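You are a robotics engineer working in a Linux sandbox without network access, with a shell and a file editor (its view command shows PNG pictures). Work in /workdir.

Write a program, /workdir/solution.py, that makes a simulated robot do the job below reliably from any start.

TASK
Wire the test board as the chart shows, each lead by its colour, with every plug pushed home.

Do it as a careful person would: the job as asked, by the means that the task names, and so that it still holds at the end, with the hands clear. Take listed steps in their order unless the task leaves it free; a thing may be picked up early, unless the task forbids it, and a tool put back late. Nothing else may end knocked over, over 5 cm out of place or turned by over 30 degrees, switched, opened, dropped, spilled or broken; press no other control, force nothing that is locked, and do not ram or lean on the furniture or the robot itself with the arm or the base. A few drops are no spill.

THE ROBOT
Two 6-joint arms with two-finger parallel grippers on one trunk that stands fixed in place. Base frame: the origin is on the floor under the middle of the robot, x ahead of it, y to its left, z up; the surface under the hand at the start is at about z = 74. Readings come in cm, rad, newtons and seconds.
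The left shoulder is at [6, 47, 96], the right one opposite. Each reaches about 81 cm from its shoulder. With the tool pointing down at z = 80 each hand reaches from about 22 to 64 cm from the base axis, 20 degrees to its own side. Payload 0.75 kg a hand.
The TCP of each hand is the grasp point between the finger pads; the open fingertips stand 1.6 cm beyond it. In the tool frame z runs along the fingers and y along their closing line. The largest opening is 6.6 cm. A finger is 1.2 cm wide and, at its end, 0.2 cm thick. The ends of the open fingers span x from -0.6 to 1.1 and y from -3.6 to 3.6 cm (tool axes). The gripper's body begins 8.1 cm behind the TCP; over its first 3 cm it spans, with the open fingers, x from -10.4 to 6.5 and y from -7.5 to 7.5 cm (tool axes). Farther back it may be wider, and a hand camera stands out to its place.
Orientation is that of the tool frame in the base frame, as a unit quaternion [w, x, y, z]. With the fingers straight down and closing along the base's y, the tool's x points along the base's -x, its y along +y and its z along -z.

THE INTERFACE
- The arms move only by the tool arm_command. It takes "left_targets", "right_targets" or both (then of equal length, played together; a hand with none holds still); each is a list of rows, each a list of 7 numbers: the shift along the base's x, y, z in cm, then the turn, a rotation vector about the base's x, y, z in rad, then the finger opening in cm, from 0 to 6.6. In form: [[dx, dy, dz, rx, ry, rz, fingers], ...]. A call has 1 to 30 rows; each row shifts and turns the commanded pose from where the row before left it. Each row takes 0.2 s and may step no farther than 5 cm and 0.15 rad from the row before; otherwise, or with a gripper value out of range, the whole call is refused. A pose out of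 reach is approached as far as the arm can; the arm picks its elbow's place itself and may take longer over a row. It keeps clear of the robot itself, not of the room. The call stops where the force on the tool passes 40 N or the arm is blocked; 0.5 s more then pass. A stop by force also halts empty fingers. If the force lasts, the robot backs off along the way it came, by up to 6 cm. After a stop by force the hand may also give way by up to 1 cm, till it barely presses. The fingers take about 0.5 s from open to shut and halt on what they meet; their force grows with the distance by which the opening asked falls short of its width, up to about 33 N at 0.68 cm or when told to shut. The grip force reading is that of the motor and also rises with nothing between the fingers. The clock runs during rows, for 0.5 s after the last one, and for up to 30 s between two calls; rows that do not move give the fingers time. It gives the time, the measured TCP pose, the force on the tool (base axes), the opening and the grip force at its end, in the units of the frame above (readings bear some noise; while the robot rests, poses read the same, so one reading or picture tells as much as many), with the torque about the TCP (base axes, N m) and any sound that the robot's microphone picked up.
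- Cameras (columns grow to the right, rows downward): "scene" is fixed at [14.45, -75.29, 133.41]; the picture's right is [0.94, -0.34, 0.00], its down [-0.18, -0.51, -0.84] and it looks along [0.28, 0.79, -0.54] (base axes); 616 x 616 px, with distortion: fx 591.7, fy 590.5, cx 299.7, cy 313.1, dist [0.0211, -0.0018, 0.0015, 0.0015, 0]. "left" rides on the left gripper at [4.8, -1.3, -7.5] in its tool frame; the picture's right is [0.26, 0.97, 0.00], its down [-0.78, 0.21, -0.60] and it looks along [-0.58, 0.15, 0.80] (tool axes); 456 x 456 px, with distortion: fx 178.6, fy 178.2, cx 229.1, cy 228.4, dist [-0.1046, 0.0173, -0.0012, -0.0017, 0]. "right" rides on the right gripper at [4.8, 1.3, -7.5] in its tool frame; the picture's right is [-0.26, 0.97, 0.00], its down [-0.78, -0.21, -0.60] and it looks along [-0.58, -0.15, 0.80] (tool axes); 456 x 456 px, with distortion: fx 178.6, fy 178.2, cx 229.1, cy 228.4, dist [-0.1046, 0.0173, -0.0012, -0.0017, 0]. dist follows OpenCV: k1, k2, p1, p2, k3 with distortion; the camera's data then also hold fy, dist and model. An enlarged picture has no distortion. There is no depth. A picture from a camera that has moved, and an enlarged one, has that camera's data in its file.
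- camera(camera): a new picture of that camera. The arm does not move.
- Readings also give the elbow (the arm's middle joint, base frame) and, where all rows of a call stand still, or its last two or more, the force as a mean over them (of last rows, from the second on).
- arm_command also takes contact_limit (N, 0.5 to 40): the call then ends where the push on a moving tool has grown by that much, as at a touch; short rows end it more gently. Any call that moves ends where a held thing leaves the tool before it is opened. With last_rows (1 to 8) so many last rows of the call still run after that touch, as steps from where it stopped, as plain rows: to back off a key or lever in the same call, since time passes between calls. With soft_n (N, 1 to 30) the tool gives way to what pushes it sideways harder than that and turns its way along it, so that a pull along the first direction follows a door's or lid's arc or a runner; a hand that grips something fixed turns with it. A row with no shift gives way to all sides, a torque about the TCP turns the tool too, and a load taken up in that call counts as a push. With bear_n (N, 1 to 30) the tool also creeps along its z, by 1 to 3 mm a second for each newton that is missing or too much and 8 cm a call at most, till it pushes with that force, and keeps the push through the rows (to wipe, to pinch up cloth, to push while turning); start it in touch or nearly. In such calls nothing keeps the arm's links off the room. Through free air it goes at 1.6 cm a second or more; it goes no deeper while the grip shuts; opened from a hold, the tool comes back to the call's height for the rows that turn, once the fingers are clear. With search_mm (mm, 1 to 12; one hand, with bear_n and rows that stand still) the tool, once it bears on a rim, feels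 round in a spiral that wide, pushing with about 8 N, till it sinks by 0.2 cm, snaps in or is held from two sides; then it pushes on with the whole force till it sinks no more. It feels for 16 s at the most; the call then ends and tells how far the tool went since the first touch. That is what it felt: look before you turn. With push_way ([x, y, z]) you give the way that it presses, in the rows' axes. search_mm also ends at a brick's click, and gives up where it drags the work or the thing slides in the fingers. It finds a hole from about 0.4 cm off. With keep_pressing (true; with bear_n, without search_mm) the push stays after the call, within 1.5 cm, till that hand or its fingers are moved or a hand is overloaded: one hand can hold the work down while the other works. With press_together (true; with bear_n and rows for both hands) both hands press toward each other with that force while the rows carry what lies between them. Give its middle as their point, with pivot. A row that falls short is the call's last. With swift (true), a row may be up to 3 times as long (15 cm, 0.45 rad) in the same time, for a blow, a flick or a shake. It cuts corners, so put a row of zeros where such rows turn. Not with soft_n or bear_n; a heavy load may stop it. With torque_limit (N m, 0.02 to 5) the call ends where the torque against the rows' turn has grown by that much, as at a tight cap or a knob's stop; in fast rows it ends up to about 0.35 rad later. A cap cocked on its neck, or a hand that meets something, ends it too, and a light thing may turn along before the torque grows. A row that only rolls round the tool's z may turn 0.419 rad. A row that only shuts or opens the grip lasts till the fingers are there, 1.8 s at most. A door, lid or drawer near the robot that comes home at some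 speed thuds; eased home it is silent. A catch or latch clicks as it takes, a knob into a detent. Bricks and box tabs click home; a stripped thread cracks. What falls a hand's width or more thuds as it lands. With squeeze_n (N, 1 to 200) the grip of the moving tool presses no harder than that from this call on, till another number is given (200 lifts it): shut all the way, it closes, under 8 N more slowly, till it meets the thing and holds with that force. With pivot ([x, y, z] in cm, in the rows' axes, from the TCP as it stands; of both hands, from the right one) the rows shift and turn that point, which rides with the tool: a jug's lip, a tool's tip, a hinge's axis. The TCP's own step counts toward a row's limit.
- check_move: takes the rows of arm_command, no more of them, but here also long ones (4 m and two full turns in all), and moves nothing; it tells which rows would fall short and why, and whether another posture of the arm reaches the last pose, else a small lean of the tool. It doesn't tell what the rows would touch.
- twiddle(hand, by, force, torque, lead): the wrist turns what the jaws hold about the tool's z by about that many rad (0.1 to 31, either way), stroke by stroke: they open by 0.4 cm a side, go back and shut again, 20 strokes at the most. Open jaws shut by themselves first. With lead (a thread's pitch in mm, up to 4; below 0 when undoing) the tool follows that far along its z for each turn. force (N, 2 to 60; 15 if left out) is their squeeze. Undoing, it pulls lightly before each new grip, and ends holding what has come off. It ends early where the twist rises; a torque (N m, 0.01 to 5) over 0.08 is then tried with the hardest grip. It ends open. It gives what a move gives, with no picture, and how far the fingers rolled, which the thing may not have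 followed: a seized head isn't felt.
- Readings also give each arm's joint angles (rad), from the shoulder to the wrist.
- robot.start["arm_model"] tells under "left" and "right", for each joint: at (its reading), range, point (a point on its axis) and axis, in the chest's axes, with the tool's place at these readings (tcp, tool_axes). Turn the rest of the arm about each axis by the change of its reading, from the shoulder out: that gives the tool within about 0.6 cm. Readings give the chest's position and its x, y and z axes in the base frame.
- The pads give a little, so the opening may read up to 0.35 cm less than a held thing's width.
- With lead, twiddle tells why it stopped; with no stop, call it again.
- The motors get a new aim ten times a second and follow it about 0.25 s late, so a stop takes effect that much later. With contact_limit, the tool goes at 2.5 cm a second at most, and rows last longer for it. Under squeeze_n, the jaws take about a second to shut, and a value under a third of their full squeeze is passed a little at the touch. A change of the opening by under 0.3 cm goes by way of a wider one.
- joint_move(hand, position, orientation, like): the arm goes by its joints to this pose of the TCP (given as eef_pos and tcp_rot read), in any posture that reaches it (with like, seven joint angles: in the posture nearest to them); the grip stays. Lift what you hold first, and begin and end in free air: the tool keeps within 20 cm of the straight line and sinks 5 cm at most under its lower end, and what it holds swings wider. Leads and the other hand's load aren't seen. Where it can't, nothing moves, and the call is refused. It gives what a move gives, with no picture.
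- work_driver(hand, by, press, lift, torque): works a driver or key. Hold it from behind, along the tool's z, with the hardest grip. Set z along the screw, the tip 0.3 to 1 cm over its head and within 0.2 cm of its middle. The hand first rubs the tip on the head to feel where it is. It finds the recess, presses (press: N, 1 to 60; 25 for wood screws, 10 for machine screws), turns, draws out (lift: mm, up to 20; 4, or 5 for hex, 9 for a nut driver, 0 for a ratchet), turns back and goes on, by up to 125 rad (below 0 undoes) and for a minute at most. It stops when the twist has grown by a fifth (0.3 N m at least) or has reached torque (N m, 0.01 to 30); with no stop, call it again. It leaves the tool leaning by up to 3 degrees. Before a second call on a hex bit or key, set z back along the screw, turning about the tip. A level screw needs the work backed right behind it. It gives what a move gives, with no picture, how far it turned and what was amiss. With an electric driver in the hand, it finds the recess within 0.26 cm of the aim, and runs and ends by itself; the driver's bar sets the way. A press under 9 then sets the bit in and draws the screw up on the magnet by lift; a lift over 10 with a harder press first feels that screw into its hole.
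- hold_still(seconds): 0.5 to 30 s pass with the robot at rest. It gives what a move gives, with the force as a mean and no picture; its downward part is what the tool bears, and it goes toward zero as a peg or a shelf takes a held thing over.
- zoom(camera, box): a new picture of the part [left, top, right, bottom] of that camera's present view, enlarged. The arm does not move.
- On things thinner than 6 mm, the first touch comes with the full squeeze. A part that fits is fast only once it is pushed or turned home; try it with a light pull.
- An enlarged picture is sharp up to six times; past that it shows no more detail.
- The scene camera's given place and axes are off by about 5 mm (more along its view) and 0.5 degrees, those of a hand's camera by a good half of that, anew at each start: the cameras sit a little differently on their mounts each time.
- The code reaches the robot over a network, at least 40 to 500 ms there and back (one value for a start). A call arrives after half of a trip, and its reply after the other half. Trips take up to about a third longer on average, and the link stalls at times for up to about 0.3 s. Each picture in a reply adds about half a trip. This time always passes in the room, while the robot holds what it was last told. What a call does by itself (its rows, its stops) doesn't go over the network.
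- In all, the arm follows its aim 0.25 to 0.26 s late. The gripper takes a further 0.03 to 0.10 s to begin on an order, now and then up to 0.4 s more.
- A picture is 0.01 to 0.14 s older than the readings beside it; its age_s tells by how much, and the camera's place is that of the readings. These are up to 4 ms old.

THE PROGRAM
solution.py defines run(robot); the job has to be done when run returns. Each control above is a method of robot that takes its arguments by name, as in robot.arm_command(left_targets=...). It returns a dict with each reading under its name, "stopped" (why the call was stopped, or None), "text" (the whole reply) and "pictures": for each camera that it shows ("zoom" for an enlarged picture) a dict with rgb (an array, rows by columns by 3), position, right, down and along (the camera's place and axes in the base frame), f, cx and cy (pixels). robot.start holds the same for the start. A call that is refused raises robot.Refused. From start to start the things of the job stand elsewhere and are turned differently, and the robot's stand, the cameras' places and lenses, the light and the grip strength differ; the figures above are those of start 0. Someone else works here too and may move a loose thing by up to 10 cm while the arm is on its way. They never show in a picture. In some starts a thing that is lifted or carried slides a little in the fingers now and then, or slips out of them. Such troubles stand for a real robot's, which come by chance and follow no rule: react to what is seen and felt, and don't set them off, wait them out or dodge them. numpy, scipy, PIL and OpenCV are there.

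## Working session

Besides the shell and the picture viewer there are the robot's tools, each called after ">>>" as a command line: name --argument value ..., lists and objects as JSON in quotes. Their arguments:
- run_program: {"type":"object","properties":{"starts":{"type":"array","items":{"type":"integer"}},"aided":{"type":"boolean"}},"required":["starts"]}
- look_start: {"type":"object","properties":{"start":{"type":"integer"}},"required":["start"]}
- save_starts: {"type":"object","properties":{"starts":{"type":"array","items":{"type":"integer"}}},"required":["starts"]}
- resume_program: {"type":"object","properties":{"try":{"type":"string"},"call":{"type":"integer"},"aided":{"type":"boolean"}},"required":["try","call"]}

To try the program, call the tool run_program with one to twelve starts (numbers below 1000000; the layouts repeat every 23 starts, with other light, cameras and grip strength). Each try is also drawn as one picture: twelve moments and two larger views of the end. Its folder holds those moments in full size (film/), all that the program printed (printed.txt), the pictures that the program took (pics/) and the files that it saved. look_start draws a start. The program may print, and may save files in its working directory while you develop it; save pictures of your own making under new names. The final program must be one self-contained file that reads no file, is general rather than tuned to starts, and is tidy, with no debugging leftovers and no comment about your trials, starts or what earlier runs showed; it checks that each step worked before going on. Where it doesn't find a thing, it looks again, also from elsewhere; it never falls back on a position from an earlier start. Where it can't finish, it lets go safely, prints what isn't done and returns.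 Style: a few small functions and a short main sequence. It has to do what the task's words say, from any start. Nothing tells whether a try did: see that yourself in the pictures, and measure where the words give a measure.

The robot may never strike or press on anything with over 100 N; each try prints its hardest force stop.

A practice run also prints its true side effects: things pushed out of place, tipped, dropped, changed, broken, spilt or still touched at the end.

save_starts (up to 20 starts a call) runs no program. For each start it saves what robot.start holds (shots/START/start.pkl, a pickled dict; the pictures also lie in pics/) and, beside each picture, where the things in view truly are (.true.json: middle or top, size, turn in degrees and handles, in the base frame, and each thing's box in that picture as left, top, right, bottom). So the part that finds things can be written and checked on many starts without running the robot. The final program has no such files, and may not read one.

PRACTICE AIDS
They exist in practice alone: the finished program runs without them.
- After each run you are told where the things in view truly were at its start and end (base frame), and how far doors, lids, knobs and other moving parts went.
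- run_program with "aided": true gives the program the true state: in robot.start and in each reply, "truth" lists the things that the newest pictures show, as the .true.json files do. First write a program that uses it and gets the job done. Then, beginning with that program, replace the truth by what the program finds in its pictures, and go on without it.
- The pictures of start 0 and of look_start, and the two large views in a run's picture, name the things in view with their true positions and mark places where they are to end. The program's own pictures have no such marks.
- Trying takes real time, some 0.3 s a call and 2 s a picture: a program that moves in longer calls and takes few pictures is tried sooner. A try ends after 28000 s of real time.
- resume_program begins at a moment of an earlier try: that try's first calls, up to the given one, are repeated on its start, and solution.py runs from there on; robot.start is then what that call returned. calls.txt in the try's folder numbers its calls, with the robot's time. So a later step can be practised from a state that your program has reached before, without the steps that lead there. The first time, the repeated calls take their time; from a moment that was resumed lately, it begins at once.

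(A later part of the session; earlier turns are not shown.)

View /workdir/pics/m.png

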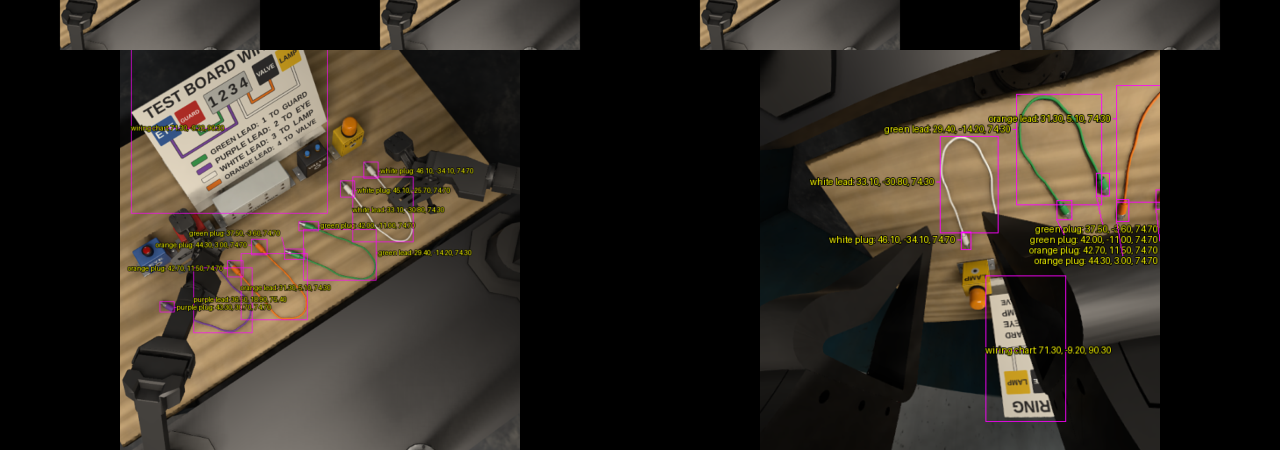

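```bash
cd /workdir; ls; wc -l wire.py dev.py solution.py; cat wire.py
```

```text
__pycache__
cal14.pkl
cal3.pkl
dev.py
geo.py
items.pkl
kin0.py
last.py
lib0.py
mont.py
ov.py
pics
plug0.py
runs
shots
solution.py
start0
t1.py
t10.py
t11.py
t12.py
t13.py
t14.py
t15.py
t16.py
t17.py
t18.py
t19.py
t2.py
t3.py
t4.py
t5.py
t6.py
t7.py
t8.py
t9.py
t_ortho.py
t_sock.py
vis0.py
wire.py
  520 wire.py
   42 dev.py
   31 solution.py
  593 total
"""Wire the test board. Lengths are in cm."""
import copy
import itertools

import cv2
import numpy as np
from scipy.ndimage import map_coordinates
from scipy.optimize import least_squares
from scipy.spatial.transform import Rotation

SOCKETS = {'EYE': 30, 'GUARD': 18.5, '1': 7.5, '2': 2.5, '3': -2.5, '4': -7.5, 'VALVE': -18.5, 'LAMP': -30}
SOCKET_Z, HOLE_R, RING_R = 4.17, 0.457, 1.0
FACES = [(30, 3.38), (18.5, 3.38), (0, 9.9), (-18.5, 3.38), (-30, 3.38)]
FACE_BOTTOM = 0.53
PLUG_R = 0.7
TINTS = {'green': (-1.0, -0.28), 'purple': (0.3, 1.0), 'orange': (0.43, -0.8), 'white': (-0.14, 0.25)}
X, Y, Z = np.eye(3)
CELL = 0.125


def trace(*a):
    pass


class Trouble(Exception):
    """A step did not work."""


# ---------------------------------------------------------------- geometry

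def unit(v):
    return v / (np.linalg.norm(v, axis=-1, keepdims=True) + 1e-12)


def turn(rotvec):
    return cv2.Rodrigues(np.asarray(rotvec, float))[0]


def pose(place, axes):
    T = np.eye(4)
    T[:3, :3], T[:3, 3] = axes, place
    return T


def nudged(T, step):
    """T shifted by step[:3] and turned about its own origin by step[3:]."""
    return pose(T[:3, 3] + step[:3], turn(step[3:]) @ T[:3, :3])


def step_between(A, B):
    return np.r_[B[:3, 3] - A[:3, 3], Rotation.from_matrix(B[:3, :3] @ A[:3, :3].T).as_rotvec()]


def shifted(T, shift):
    return pose(T[:3, 3] + shift, T[:3, :3])


def stance(tilt, heading=0.0, roll=0.0):
    """Tool axes with the fingers leaning ahead by tilt, rolled about a level heading (degrees)."""
    lean = Rotation.from_euler('yxz', [-tilt, roll, heading], degrees=True).as_matrix()
    return lean @ np.diag([-1.0, 1, -1])


def socket(name):
    return np.array([0, SOCKETS[name], SOCKET_Z])


# ---------------------------------------------------------------- pictures

class View:
    """An undistorted picture with its camera's pose."""

    def __init__(self, picture):
        axes = np.array([picture[k] for k in ('right', 'down', 'along')], float).T
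        self.T = pose(picture['position'], Rotation.from_matrix(axes).as_matrix())
        self.rgb, self.f = picture['rgb'], picture['f']
        self.centre = np.array([picture['cx'], picture['cy']])

    def at(self, T):
        view = copy.copy(self)
        view.T = T
        return view

    def project(self, points):
        q = (points - self.T[:3, 3]) @ self.T[:3, :3]
        return q[..., :2] / np.maximum(q[..., 2:], 0.5) * self.f + self.centre

    def ray(self, pixel):
        return self.T[:3, :3] @ np.r_[(pixel - self.centre) / self.f, 1]

    def across(self, points, along, outward):
        """Pixels of edge points and the edge's normals in the picture."""
        at = self.project(points)
        normal = unit(self.project(points + 0.01 * along) - at)[:, ::-1] * [1, -1]
        return at, normal * np.sign(np.sum((self.project(points + 0.01 * outward) - at) * normal, 1))[:, None]


def sample(image, pixels):
    return map_coordinates(image, [pixels[..., 1], pixels[..., 0]], order=1, cval=np.nan)


def snap(image, at, normal, reach):
    """The steepest rise of a grey image, or change of a coloured one, along each normal: its pixel and its size."""
    t = np.arange(-reach - 1, reach + 1.01, 0.5)
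    pixels = at[:, None] + t[:, None] * normal[:, None]
    profile = np.stack([sample(layer, pixels) for layer in cv2.split(image)])
    rise = np.nan_to_num(profile[..., 2:] - profile[..., :-2])
    rise = rise[0] if image.ndim == 2 else contrast(rise)
    i, k = np.clip(rise.argmax(1), 1, len(t) - 4), np.arange(len(at))
    a, b, c = rise[k, i - 1], rise[k, i], rise[k, i + 1]
    offset = t[i + 1] + 0.25 * (a - c) / np.minimum(a - 2 * b + c, -1e-6)
    peak = (b >= a) & (b >= c)
    return at + (offset * peak)[:, None] * normal, b * peak


def robust_fit(misfit, start, scale, prior):
    """Least squares on pixel misfits, of which those well over scale count little."""
    fit = least_squares(lambda s: np.r_[np.arcsinh(misfit(s) / scale) * scale / 0.7, prior @ s], start)
    for _ in range(3):
        weight = 1 / np.sqrt(1 + (misfit(fit.x) / scale) ** 2) / 0.7
        fit = least_squares(lambda s: np.r_[misfit(s) * weight, prior @ s], fit.x)
    return fit


def dark_discs(view):
    """Pixel centres of dark ellipses on a lighter ground."""
    value = cv2.GaussianBlur(view.rgb.max(2).astype(np.float32), (0, 0), 0.6)
    ground = cv2.morphologyEx(value, cv2.MORPH_CLOSE, np.ones((31, 31), np.uint8))
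    count, labels, stats, centres = cv2.connectedComponentsWithStats((value < 0.62 * ground).astype(np.uint8))
    discs = []
    for i in range(1, count):
        if 10 <= stats[i, cv2.CC_STAT_AREA] <= 900:
            spread = np.linalg.eigvalsh(np.cov(np.nonzero(labels == i), bias=True) + np.eye(2) / 12)
            if spread[1] < 7 * spread[0] and stats[i, cv2.CC_STAT_AREA] > 0.95 * 4 * np.pi * np.sqrt(spread.prod()):
                discs.append(centres[i])
    return np.array(discs).reshape(-1, 2)


def socket_rows(discs, expected):
    """All ways to read four or more discs as the row of sockets, running about as expected: sockets and their discs."""
    ys, rows = np.array(list(SOCKETS.values())), set()
    for a, b in itertools.permutations(discs, 2):
        way = unit(b - a)
        if way @ expected < 0.96:
            continue
        along, online = (discs - a) @ way, np.abs((discs - a) @ [way[1], -way[0]]) < 2
        length = (b - a) @ way
        between = along[online & (along > 5) & (along < length - 5)]
        for t, three in itertools.product(between, itertools.combinations(ys, 3)):
            p, q, r = np.linalg.solve([[y, 1, -y * u] for y, u in zip(three, (0, t, length))], [0, t, length])
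            apart = np.where(online, np.abs(((p * ys + q) / (r * ys + 1))[:, None] - along), np.inf)
            rows.add(tuple((h, apart[h].argmin()) for h in np.nonzero(apart.min(1) < 2.5)[0]))
    return [np.array(row).T for row in rows if len(row) >= 4]


def match_sockets(view, prior):
    """Likely steps from view's pose to the camera's true one, as told by the sockets' dark holes."""
    discs, holes = dark_discs(view), np.array([socket(name) for name in SOCKETS])
    guesses = []
    for h, d in socket_rows(discs, unit(view.project(holes[4]) - view.project(holes[3]))):
        fit = least_squares(lambda s: np.r_[(view.at(nudged(view.T, s)).project(holes[h]) - discs[d]).ravel(), prior @ s], np.zeros(6))
        guesses.append((fit.cost - 4 * len(h), fit.x))
    return [step for cost, step in sorted(guesses, key=lambda g: g[0])[:3] if cost < 0]


def board_edges(eye):
    """Points on the board's outlines as seen from eye, with the way across each toward the lighter side."""
    points, ways = [], []
    for name in SOCKETS:
        for radius, sign, count in [(HOLE_R, 1, 20), (RING_R, -1, 28)][:1 if name.isdigit() else 2]:
            angle = np.linspace(0, 2 * np.pi, count, endpoint=False)
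            out = np.c_[0 * angle, np.cos(angle), np.sin(angle)]
            points += list(socket(name) + radius * out)
            ways += list(sign * out)
    for middle, half in FACES:
        sign = -1 if middle == 0 else 1
        for y in np.arange(0.6 - half, half - 0.5, 0.4):
            points.append([0, middle + y, FACE_BOTTOM])
            ways.append(-sign * Z)
        for side in (-1, 1):
            if side * (middle + side * half - eye[1]) > -1:
                for z in np.arange(1.2, 7.8, 0.4):
                    points.append([0.1, middle + side * half, z])
                    ways.append(side * sign * Y)
    return np.array(points), np.array(ways)


def fit_board(view, prior, step):
    """Refine the camera's pose on the board's outlines: the pose, the weight of the evidence, the edges met."""
    grey = cv2.GaussianBlur(view.rgb.min(2).astype(np.float32), (0, 0), 0.7)
    points, ways = board_edges(view.T[:3, 3])
    for reach in (7, 4, 2, 1.5):
        at, normal = view.at(nudged(view.T, step)).across(points, np.cross(X, ways), ways)
        found, rise = snap(grey, at, normal, reach)
        ok = rise > 3 + 0.06 * sample(grey, found)
        misfit = lambda s: np.sum((view.at(nudged(view.T, s)).project(points[ok]) - found[ok]) * normal[ok], 1)
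        fit = robust_fit(misfit, step, 0.15 * reach + 0.15, prior)
        step = fit.x
    trace('board', view.at(nudged(view.T, step)), found[ok], misfit(step))
    return nudged(view.T, step), fit.jac[:-6].T @ fit.jac[:-6], points[ok][np.abs(misfit(step)) < 0.8]


def fit_socket(view, name, guess):
    """Where a socket's middle is, by a close view, and the share of its outline that was met."""
    grey = cv2.GaussianBlur(view.rgb.min(2).astype(np.float32), (0, 0), 1.0)
    angle = np.linspace(0, 2 * np.pi, 48, endpoint=False)
    out = np.c_[0 * angle, np.cos(angle), np.sin(angle)]
    points, ways = (HOLE_R * out, out) if name.isdigit() else (np.vstack([HOLE_R * out, RING_R * out]), np.vstack([out, -out]))
    at, normal = view.across(guess + points, np.cross(X, ways), ways)
    shifts = np.array(list(itertools.product(np.arange(-0.6, 0.61, 0.03), repeat=2))) @ view.T[:3, :2].T
    at = view.project(guess + points + shifts[:, None])
    rise = np.nan_to_num(np.log((sample(grey, at + 2 * normal) + 12) / (sample(grey, at - 2 * normal) + 12)))
    step = shifts[np.tanh(rise / 0.3).sum(1).argmax()]
    for reach in (4, 2):
        found, rise = snap(grey, view.project(guess + points + step), normal, reach)
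        ok = rise > 0.05 * (sample(grey, found) + 12)
        misfit = lambda step: np.sum((view.project(guess + points[ok] + step) - found[ok]) * normal[ok], 1)
        step = robust_fit(misfit, step, 0.6, np.eye(3) / 0.15).x
    trace('board', view, guess + points + step, found[ok], misfit(step))
    return guess + step, np.sum(np.abs(misfit(step)) < 1) / len(points)


def tint_maps(view):
    """For each lead's colour, and for grey, how much each pixel has of it, judged against the wood."""
    level = np.log(cv2.GaussianBlur(view.rgb.astype(np.float32), (0, 0), 0.6) + 8)
    chroma = level[..., [0, 2]] - level[..., [1]]
    wood = np.all(np.abs(chroma - [0.18, -0.38]) < 0.22, axis=2) & (level[..., 1] > 3.9)
    chroma -= np.median(chroma[wood], axis=0)
    light = level[..., 1] - np.median(level[..., 1][wood])
    ramp = lambda v, lo, hi: np.clip((v - lo) / (hi - lo), 0, 1).astype(np.float32)
    maps = {}
    for colour, tint in TINTS.items():
        way, size = unit(np.array(tint)), np.linalg.norm(tint)
        along, aside = chroma @ way, np.abs(chroma @ [way[1], -way[0]])
        maps[colour] = ramp(along / size, 0.3, 0.6) * ramp(0.45 * np.maximum(along, 0.45) - aside, 0, 0.08)
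        if colour == 'white':
            maps['grey'] = maps[colour] * ramp(along / size, 2.1, 1.7) * ramp(light, -1.2, -0.9)
            maps[colour] = maps['grey'] * ramp(light, -0.35, 0.05)
    return maps


def plug_kernels(heading):
    """Masks, seen from above, of a plug's body, metal head, tail and the free strips beside it."""
    u, v = np.meshgrid(*[np.arange(-28, 29) * CELL] * 2, indexing='ij')
    along, aside = u * np.cos(heading) + v * np.sin(heading), np.abs(v * np.cos(heading) - u * np.sin(heading))

    def box(back, front, inner, outer):
        mask = np.prod([np.clip(d / CELL + 0.5, 0, 1) for d in (along - back, front - along, aside - inner, outer - aside)], 0)
        return (mask / mask.sum()).astype(np.float32)

    return box(-1.15, 1.15, -1, 0.65), box(1.4, 2.6, -1, 0.35), box(-3.2, -1.4, -1, 0.2), box(-2.6, 2, 0.95, 1.4)


def find_plugs(view, colour, low, high):
    """Plugs of that colour that lie on the table between two corners: (x, y, heading, score), best first."""
    xs, ys = np.meshgrid(np.arange(low[0], high[0], CELL), np.arange(low[1], high[1], CELL), indexing='ij')
    pixels = view.project(np.dstack([xs, ys, 0 * xs + PLUG_R])).astype(np.float32)
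    maps = tint_maps(view)
    own, grey = (cv2.remap(maps[k], pixels[..., 0], pixels[..., 1], cv2.INTER_LINEAR) for k in (colour, 'grey'))
    best, headings = np.zeros(xs.shape, np.float32), np.zeros(xs.shape)
    for heading in np.radians(np.arange(-180, 180, 5)):
        body, head, tail, flank = plug_kernels(heading)
        score = cv2.filter2D(own, -1, body + 0.4 * tail - 0.5 * flank - 0.25 * head, borderType=cv2.BORDER_CONSTANT)
        score += cv2.filter2D(grey, -1, 0.4 * head, borderType=cv2.BORDER_CONSTANT)
        headings[score > best] = heading
        best = np.maximum(best, score)
    plugs = []
    while best.max() > 1.1:
        i = np.unravel_index(best.argmax(), best.shape)
        plugs.append(np.array([xs[i], ys[i], headings[i], best[i]]))
        middle = plugs[-1][:2] - 1.2 * np.array([np.cos(headings[i]), np.sin(headings[i])])
        best[(np.hypot(xs - xs[i], ys - ys[i]) < 1.3) | (np.hypot(xs - middle[0], ys - middle[1]) < 1.3)] = 0
    return plugs


def plug_edges(eye):
    """A plug's outlines as seen from eye, behind it, in its own frame: points, tangents and outward ways."""
    up, parts = unit(eye * [0, 1, 1]), []
    around = lambda angles: np.outer(np.cos(angles), up) + np.outer(np.sin(angles), np.cross(X, up))
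    for s, radius, rounding, degrees in RIMS:
        out = around(np.radians(np.r_[degrees, -degrees]))
        middle, tangent = s * X + (radius - rounding) * out, np.cross(X, out)
        way = unit(np.cross(tangent, middle - eye))
        way *= np.sign(np.sum(way * out, 1))[:, None]
        parts.append((middle + rounding * way, tangent, way))
    for back, front, count in FLANKS:
        slope = (front[1] - back[1]) / (front[0] - back[0])
        s, radius = np.tile(np.linspace(back, front, count).T, 2)
        out = around(np.repeat([-1, 1], count) * np.arccos(np.clip((radius - slope * (s - eye[0])) / (eye @ up), -1, 1)))
        parts.append((np.outer(s, X) + radius[:, None] * out, X + slope * out, out))
    return [np.vstack(column) for column in zip(*parts)]


RIMS = [(-1.13, 0.72, 0.17, np.arange(90, 140, 3.5)), (0.99, 0.716, 0, np.arange(2.5, 76, 5)),
        (1.78, 0.716, 0, np.arange(35, 81, 5)), (2.62, 0.44, 0.3, np.arange(4, 81, 8))]
FLANKS = [((-2.16, 0.313), (-1.67, 0.397), 10), ((-0.93, 0.72), (0.88, 0.72), 16)]
TIP = 2.65


def contrast(change):
    """The size of a change of log colours (first axis); a change of light alone counts less."""
    return np.linalg.norm(change - 0.6 * change.mean(0), axis=0)


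def outline(view, T):
    """The pixels and normals of the outline of a plug with the pose T, and its points."""
    view = view.at(np.linalg.inv(T) @ view.T)
    points, tangents, ways = plug_edges(view.T[:3, 3])
    return (*view.across(points, tangents, ways), points)


def search_plug(view, level, guesses, reach):
    """The guessed poses, each shifted across the view by up to reach to where its outline meets most edges; best first."""
    half = cv2.GaussianBlur(cv2.pyrDown(level), (0, 0), 0.6)
    gx, gy = (np.moveaxis(cv2.Sobel(half, cv2.CV_32F, *d) / 8, 2, 0) for d in ((1, 0), (0, 1)))
    sizes = np.array([contrast(gx * np.cos(a) + gy * np.sin(a)) for a in np.arange(16) * np.pi / 16])
    sizes = np.maximum(sizes - 2 * np.roll(sizes, 8, 0), 0)
    depth = lambda T: (T[:3, 3] - view.T[:3, 3]) @ view.T[:3, 2]
    span = int(reach * view.f / depth(guesses[0]) / 2) + 1
    maps = np.pad(sizes / (sizes + 0.02), [(0, 0), (span, span), (span, span)])
    found = []
    for T in guesses:
        at, normal, _ = outline(view, T)
        bins = np.rint(np.arctan2(normal[:, 1], normal[:, 0]) * 16 / np.pi).astype(int) % 16
        votes = np.zeros((2 * span + 1,) * 2)
        for b, (u, v) in zip(bins, np.rint(at / 2).astype(int)):
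            if 0 <= u < half.shape[1] and 0 <= v < half.shape[0]:
                votes += maps[b, v:v + 2 * span + 1, u:u + 2 * span + 1]
        shift = 2 * (np.array(np.unravel_index(votes.argmax(), votes.shape))[::-1] - span)
        found.append((votes.max(), shifted(T, view.T[:3, :2] @ shift * depth(T) / view.f)))
    return [T for _, T in sorted(found, key=lambda f: -f[0])]


def fit_plug(view, guess, doubt):
    """A plug's pose by its outline, and the share of that which was met. doubt: of the guess's place, pitch and heading."""
    level = np.log(cv2.GaussianBlur(view.rgb.astype(np.float32), (0, 0), 1.0) + 12)
    placed = lambda step: guess @ pose(step[:3], turn(np.r_[0, step[3:]]))
    sight = unit(guess[:3, 3] - view.T[:3, 3]) @ guess[:3, :3]
    grid = lambda width, pace: pace * np.arange(-(2.5 * width // pace), 2.5 * width // pace + 1)
    guesses = [placed(np.r_[far * sight, pitch, heading]) for far in grid(1 / np.linalg.norm(sight / doubt[:3]), 0.3)
               for pitch in grid(doubt[3], 0.035) for heading in grid(doubt[4], 0.035)]
    fits = []
    for T in search_plug(view, level, guesses, 2.5 * max(doubt[:3]))[:3]:
        off = np.linalg.inv(guess) @ T
        step = np.r_[off[:3, 3], -off[2, 0], off[1, 0]]
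        for reach in (5, 3, 2):
            at, normal, points = outline(view, placed(step))
            found, rise = snap(level, at, normal, reach)
            ok = rise > 0.035
            seen = lambda step: view.at(np.linalg.inv(placed(step)) @ view.T)
            misfit = lambda step: np.sum((seen(step).project(points[ok]) - found[ok]) * normal[ok], 1)
            step = robust_fit(misfit, step, 0.15 * reach + 0.3, np.diag(2 / np.array(doubt))).x
        fits.append((placed(step), np.sum(np.abs(misfit(step)) < 1.2) / len(points), (seen(step), points, found[ok], misfit(step))))
    best = max(fits, key=lambda fit: fit[1])
    trace('plugfit', *best[2])
    return best[:2]


# ---------------------------------------------------------------- arms

class Arm:
    """One arm. Its poses are true ones in the board's frame; its errors are learnt from pictures of the board."""

    JOINTS = [0, 1, 3, 4, 5, 6]
    USUAL = np.radians([35, 35, 90, -20, 45, 50])
    DOUBT = np.r_[[0.06] * 6, 10, 10, 0.5, [0.25] * 3, [0.005] * 3]
    SCATTER = np.diag(np.r_[[0.15] * 3, [0.006] * 3]) ** 2

    def __init__(self, robot, name):
        self.robot, self.name, self.side = robot, name, 1 if name == 'left' else -1
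        self.model, self.chest = robot.start['arm_model'][name], np.array(robot.start['chest position'])
        self.errors = np.zeros(15)
        self.spread = np.diag(self.DOUBT ** 2)
        self.sightings = []
        self.take(robot.start)
        self.aim, self.opening = self.read, 6.6

    def take(self, reply):
        self.reply = reply
        self.read = pose(reply[self.name + '_eef_pos'], Rotation.from_quat(np.roll(reply[self.name + '_tcp_rot'], -1)).as_matrix())
        self.angles = np.array(reply[self.name + '_joint angles'])[self.JOINTS]
        self.gap = reply[self.name + '_finger_gap']

    def chain(self, angles):
        """The hand's displacement from the model's posture, and each joint's point and axis."""
        T, points, axes = np.eye(4), [], []
        for j, angle in zip(self.JOINTS, angles):
            points.append(T[:3, :3] @ (self.chest + self.model['point'][j]) + T[:3, 3])
            axes.append(unit(T[:3, :3] @ self.model['axis'][j]))
            R = turn(axes[-1] * (angle - self.model['at'][j]))
            T = pose(points[-1] - R @ points[-1], R) @ T
        return T, np.array(points), np.array(axes)

    def jacobian(self, angles, place):
        _, points, axes = self.chain(angles)
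        return np.vstack([np.cross(axes, place - points).T, axes.T])

    def to_board(self, angles):
        """The transform from what the motors read at these angles to the truth in the board's frame."""
        return shifted(self.chain(angles + self.errors[:6])[0] @ np.linalg.inv(self.chain(angles)[0]), -self.errors[6:9])

    @property
    def here(self):
        return self.to_board(self.angles) @ self.read

    def camera(self, angles, read):
        """The camera's pose by the error model, and how it changes with the errors."""
        T = self.to_board(angles) @ read @ pose(self.errors[9:12], turn(self.errors[12:]))
        joints = self.jacobian(angles + self.errors[:6], T[:3, 3] + self.errors[6:9])
        return T, np.hstack([joints, -np.eye(6, 3), np.kron(np.eye(2), T[:3, :3])])

    def learn(self, read, seen, evidence):
        """Add a sighting of the board and fit the errors to all of them."""
        self.sightings.append((self.angles, read, seen, np.linalg.solve(np.eye(6) + evidence @ self.SCATTER, evidence)))
        for _ in range(2):
            H, g = np.diag(self.DOUBT ** -2), (self.guess - self.errors) * self.DOUBT ** -2
            for angles, read, seen, weight in self.sightings:
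                T, A = self.camera(angles, read)
                miss = step_between(T, seen)
                weight = weight / (1 + miss @ weight @ miss / 30) if len(self.sightings) > 4 else weight
                H, g = H + A.T @ weight @ A, g + A.T @ weight @ miss
            self.spread = np.linalg.inv(H)
            self.errors = self.errors + self.spread @ g

    def look(self, box):
        """A picture, placed by the error model, and the inverse root of that place's spread."""
        view = View(self.robot.zoom(camera=self.name, box=box)['pictures']['zoom'])
        view.read = view.T
        view.T, A = self.camera(self.angles, view.read)
        return view, np.linalg.inv(np.linalg.cholesky(A @ self.spread @ A.T + self.SCATTER))

    def play(self, aims, opening=None, **options):
        """Send the commanded pose through these poses, a row each."""
        self.opening = self.opening if opening is None else opening
        for first in range(0, len(aims), 30):
            part = aims[first:first + 30]
            rows = [[*map(float, step_between(a, b)), float(self.opening)] for a, b in zip([self.aim] + part, part)]
            self.take(self.robot.arm_command(**{self.name + '_targets': rows}, **options))
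            self.aim = self.read if self.reply['stopped'] else part[-1]
            if self.reply['stopped']:
                break
        return self.reply['stopped']

    def line(self, start, goal, pace):
        step = step_between(start, goal)
        count = int(np.ceil(max(np.linalg.norm(step[:3]) / pace, np.linalg.norm(step[3:]) / 0.1, 1)))
        return [nudged(start, step * (i + 1) / count) for i in range(count)]

    def solve(self, goal):
        """The joint readings at which the hand truly has the pose goal, and the pose that is read there."""
        angles, tool = self.USUAL, np.linalg.inv(self.chain(self.angles)[0]) @ self.read
        scale = np.r_[1, 1, 1, 30, 30, 30] ** 2
        for _ in range(20):
            T = self.chain(angles)[0] @ tool
            J = self.jacobian(angles, T[:3, 3])
            step = np.linalg.solve((J.T * scale) @ J + np.eye(6), (J.T * scale) @ step_between(T, shifted(goal, self.errors[6:9])))
            angles = angles + step * min(1, 0.3 / np.abs(step).max())
            angles[2] = max(angles[2], 0.3)
            if np.abs(step).max() < 1e-3:
                break
        angles = angles - self.errors[:6]
        return angles, np.linalg.inv(self.to_board(angles)) @ goal

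    def ease(self, goal):
        """By how many degrees the elbow stays off full stretch and the wrist off its dead point at this pose."""
        _, _, elbow, twist, bend, _ = self.solve(goal)[0]
        return np.degrees(min(elbow - 0.7, bend * np.cos(twist + 0.65) - 0.2))

    def move(self, *goals, pace=2.5, opening=None, **options):
        """Go through these poses in straight lines."""
        aims = [self.aim]
        for goal in goals:
            aims += self.line(aims[-1], self.solve(goal)[1], pace)
        return self.play(aims[1:], opening, **options)

    def creep(self, goal, pace=0.4, **options):
        """Shift the command by what is missing to goal. That is exact while the joints keep their way, despite friction."""
        stopped = self.play(self.line(self.aim, nudged(self.aim, step_between(self.read, self.solve(goal)[1])), pace), **options)
        trace('creep', self.name, step_between(goal, self.here), np.round(np.degrees(self.angles)).astype(int).tolist(), np.round(1000 * np.linalg.solve(self.jacobian(self.angles, self.read[:3, 3]), step_between(self.read, self.aim))).astype(int).tolist())
        return stopped

    def grip(self, opening):
        """Bring the fingers gently to this opening."""
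        steps = np.linspace(self.gap, max(opening, 0.7), 7)[1:]
        self.opening = opening
        self.take(self.robot.arm_command(**{self.name + '_targets': [[0] * 6 + [min(float(g), 6.6)] for g in [*steps, opening, opening]]}))
        if self.reply['stopped']:
            self.aim = self.read
            self.play([self.aim] * 4)


# ---------------------------------------------------------------- the job

WIDE = [48, 0, 408, 360]


def sight_board(arm, box=WIDE):
    """Take a picture, find the board in it and learn from that."""
    view, prior = arm.look(box)
    steps = [np.zeros(6)] if arm.sightings else match_sockets(view, prior)
    if not steps:
        return None
    seen, evidence, met = max((fit_board(view, prior, step) for step in steps), key=lambda fit: len(fit[2]))
    trace('sight', arm.name, len(met), step_between(view.T, seen))
    if len(met) < 40:
        return None
    arm.learn(view.read, seen, evidence)
    return view.at(seen)


def calibrate(arm):
    s = arm.side
    arm.play(arm.line(arm.aim, pose([37, 11 * s, 96], stance(37)), 3), 6.6)
    arm.guess = np.r_[np.zeros(6), 55, 0, 74, np.zeros(6)]
    arm.errors = arm.guess.copy()
    sight_board(arm)
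    for x, y, z, tilt, heading, roll in [(-17, 8, 15, 35, 0, 0), (-14, 16, 17, 30, -15, 0), (-13, 6, 14, 30, 10, -15), (-12, 20, 18, 20, -10, 0),
                             (-6, 28, 15, 15, 0, 0), (-6, 15, 14, 15, 15, 0), (-8, 6, 13, 18, 0, -25)]:
        arm.move(pose([x, y * s, z], stance(tilt, heading * s, roll * s)))
        sight_board(arm)
```

```bash
cd /workdir; cat dev.py; echo -------; cat solution.py; echo -------; cat runs/010_start3/solution.py; ls runs
```

```text
import pickle, numpy as np, cv2, time, glob, copy
np.set_printoptions(precision=2, suppress=True, linewidth=200)
SKIP=('left','right','chest','t:','stops so far')
class Spy:
    def __init__(s, robot, mod):
        s.r=robot; s.start=robot.start; s.Refused=robot.Refused; s.n=0; s.truth=robot.start.get('truth'); s.t=0
        s.f=open('notes.txt','w',buffering=1); s.ev=[]; mod.trace=s.trace; s.mod=mod; s.arms=[]; s.states={}; s.log=[]
        pickle.dump(robot.start,open('start.pkl','wb'))
        init=mod.Arm.__init__
        def new(a,*k): init(a,*k); s.arms.append(a)
        mod.Arm.__init__=new
    def snap(s):
        s.states[s.n]=[{k:copy.deepcopy(v) for k,v in a.__dict__.items() if k not in('robot','reply','other')} for a in s.arms]
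    def restore(s,run,n):
        st=pickle.load(open(glob.glob(f'/workdir/runs/{run}*/states.pkl')[0],'rb'))[n]; s.n=n
        for d in st:
            a=s.mod.Arm.__new__(s.mod.Arm); a.__dict__.update(d); a.robot=s; a.reply=[l for l in pickle.load(open(glob.glob(f'/workdir/runs/{run}*/log.pkl')[0],'rb')) if l[0]<=n and l[1]=='arm_command'][-1][3]; s.arms.append(a)
        return s.arms
    def __getattr__(s,name):
        def call(**kw):
            s.snap()
            r=getattr(s.r,name)(**kw); s.n+=1
            s.t=r.get('t',s.t)
            if r.get('truth'): s.truth=r['truth']
            s.last=r
            s.log.append((s.n,name,kw,{k:v for k,v in r.items() if k!='pictures'}))
            extra=[l for l in r['text'].split('\n') if not l.startswith(SKIP) and 'times; it has' not in l and l!=r.get('stopped')]
            if name=='arm_command':
                h='left' if 'left_targets' in kw else 'right'
                opts={k:np.round(v,2) for k,v in kw.items() if 'targets' not in k}
                if opts or extra or r['stopped']: s.note('  call',s.n,h,opts,'F',r[h+'_wrist_force'],'gap',r[h+'_finger_gap'],r['stopped'],extra)
            return r
        return call
    def note(s,*a): print(f'[{s.n}|{s.t:.0f}]',*a,file=s.f)
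    def trace(s,kind,*a):
        if kind in('board','plugfit','keep'):
            s.ev.append((kind,s.n,a)); return
        s.note(kind,*[(np.r_[v[:3],np.degrees(v[3:])] if isinstance(v,np.ndarray) and v.shape==(6,) else v) for v in a])
    def plugs(s,c): return [(t['centre'],t['yaw'],t['tilt']) for t in s.truth or [] if c+' plug' in t['name']]
    def save(s):
        s.snap()
        for k,v in (('ev',s.ev),('states',s.states),('log',s.log)): pickle.dump(v,open(k+'.pkl','wb'))
-------
import sys; sys.path.insert(0,'/workdir')
import wire, dev
from wire import *
def run(robot):
    robot=dev.Spy(robot,wire)
    try: main(robot)
    finally: robot.save()
K=np.array([145,195,500,77,115,30])*100.
def main(robot):
    L,R=robot.restore('010',91); A=L; name='GUARD'
    held=pose([0.5,0,1],stance(30).T); hole=socket(name)+[-.3,.1,.4]; BOX=[168,135,288,255]
    v,_=A.look(BOX); T,sh=fit_plug(v,A.here@held,[.4,.3,.3,.05,.02]); held=np.linalg.inv(A.here)@T
    at=lambda b,up=0: pose(hole+[-TIP-b,0,up],np.eye(3))@np.linalg.inv(held)
    tip=lambda: (A.here@held)[:3]@[TIP,0,0,1]-hole
    def rep(*a): robot.note(*a,'tip',tip(),'F',A.reply['left_wrist_force'],A.gap,robot.plugs('purple')[-1:])
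    A.move(at(4.5,1))
    for b in (3.2,2.2,1.3):
        A.creep(at(b)); v,_=A.look(BOX)
        T,sh=fit_plug(v,A.here@held,[.1,.1,.1,.02,.01]); held=np.linalg.inv(A.here)@T
        hole,sh2=fit_socket(v,name,hole); rep(round(sh,2),round(sh2,2),hole-socket(name))
    for b in (0.7,0.25,-0.2): A.creep(at(b),pace=0.15); rep()
    A.look(BOX)
    way=A.to_board(A.angles)[:3,:3].T@X
    for i in range(9):
        J=A.jacobian(A.angles,A.read[:3,3]); d=J@(J.T@np.r_[2.5*way,0,0,0]/K)
        if i:
            went=(A.read[:3,3]-before[:3,3])@way; d[:3]+=went*way
        before=A.read
        A.play(A.line(A.aim,nudged(A.aim,d),0.2)); rep()
        if i%2: A.look(BOX)
        if A.reply['left_wrist_force'][0]<-28: break
-------
import sys; sys.path.insert(0,'/workdir')
import wire, dev
from wire import *
def run(robot):
    robot=dev.Spy(robot,wire)
    try: main(robot)
    finally: robot.save()
def park(A): A.play(A.line(A.aim,pose([28,30*A.side,100],stance(0)),3))
def main(robot):
    L,R=Arm(robot,'left'),Arm(robot,'right')
    def pick(A,colour,ys,tilt,sel):
      A.move(pose([-14,ys,16],stance(10)),opening=6.6)
      view,_=A.look(WIDE)
      P=find_plugs(view,colour,(-30,ys-20),(-2,ys+20)); robot.note(P,robot.plugs(colour))
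      p=max(P[:2],key=lambda p:p[1]*sel)
      def grip(p,back):
        Rm=stance(tilt,np.degrees(p[2]))
        return pose(np.r_[p[:2],PLUG_R]-Rm[:,2]*(1.15+back),Rm)
      robot.note('ease',A.ease(grip(p,0)),A.ease(grip(p,5)))
      A.move(grip(p,5),opening=3.2)
      view,_=A.look([108,20,348,260])
      P=find_plugs(view,colour,p[:2]-6,p[:2]+6); robot.note(P); p=P[0]
      for b in (3,1.8,0.8,0): A.creep(grip(p,b))
      A.look([168,110,288,230])
      A.grip(0); robot.note('gap',A.gap,step_between(grip(p,0),A.here))
      held=np.linalg.inv(A.here)@pose(np.r_[p[:2],PLUG_R],turn([0,0,p[2]]))
      A.move(shifted(grip(p,0),[0,0,5])); v,_=A.look([168,120,288,240]); trace('keep',colour,A.name,v,A.here,held); robot.note(robot.plugs(colour))
      return p,grip,held
    def back(A,p,grip):
      A.move(grip(p,-0.0)); A.grip(3.2); A.move(grip(p,7))
    park(L); calibrate(R); robot.note(np.degrees(R.errors[:6]),R.errors[6:])
    back(R,*pick(R,'white',-22,20,1)[:2])
    back(R,*pick(R,'green',-8,30,-1)[:2])
    park(R); calibrate(L); robot.note(np.degrees(L.errors[:6]),L.errors[6:])
    back(L,*pick(L,'orange',10,30,1)[:2])
    p,grip,held=pick(L,'purple',22,30,-1)
    L.held=held
    at=lambda b,up=0: pose(socket('GUARD')+[-2.95-b,0,up],np.eye(3))@np.linalg.inv(held)
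    L.move(at(4,1))
    for b in (3,2,1.2,0.5):
      L.creep(at(b)); v,_=L.look([168,140,288,260]); trace('keep','purple',L.name,v,L.here,held)
002_start1
004_start20
005_start14
005_start20
005_start3
005_start6
006_start14
006_start3
007_start3
008_start3
009_start3
010_start3
011_start3
012_start3
013_start3
014_start3
015_start3
```

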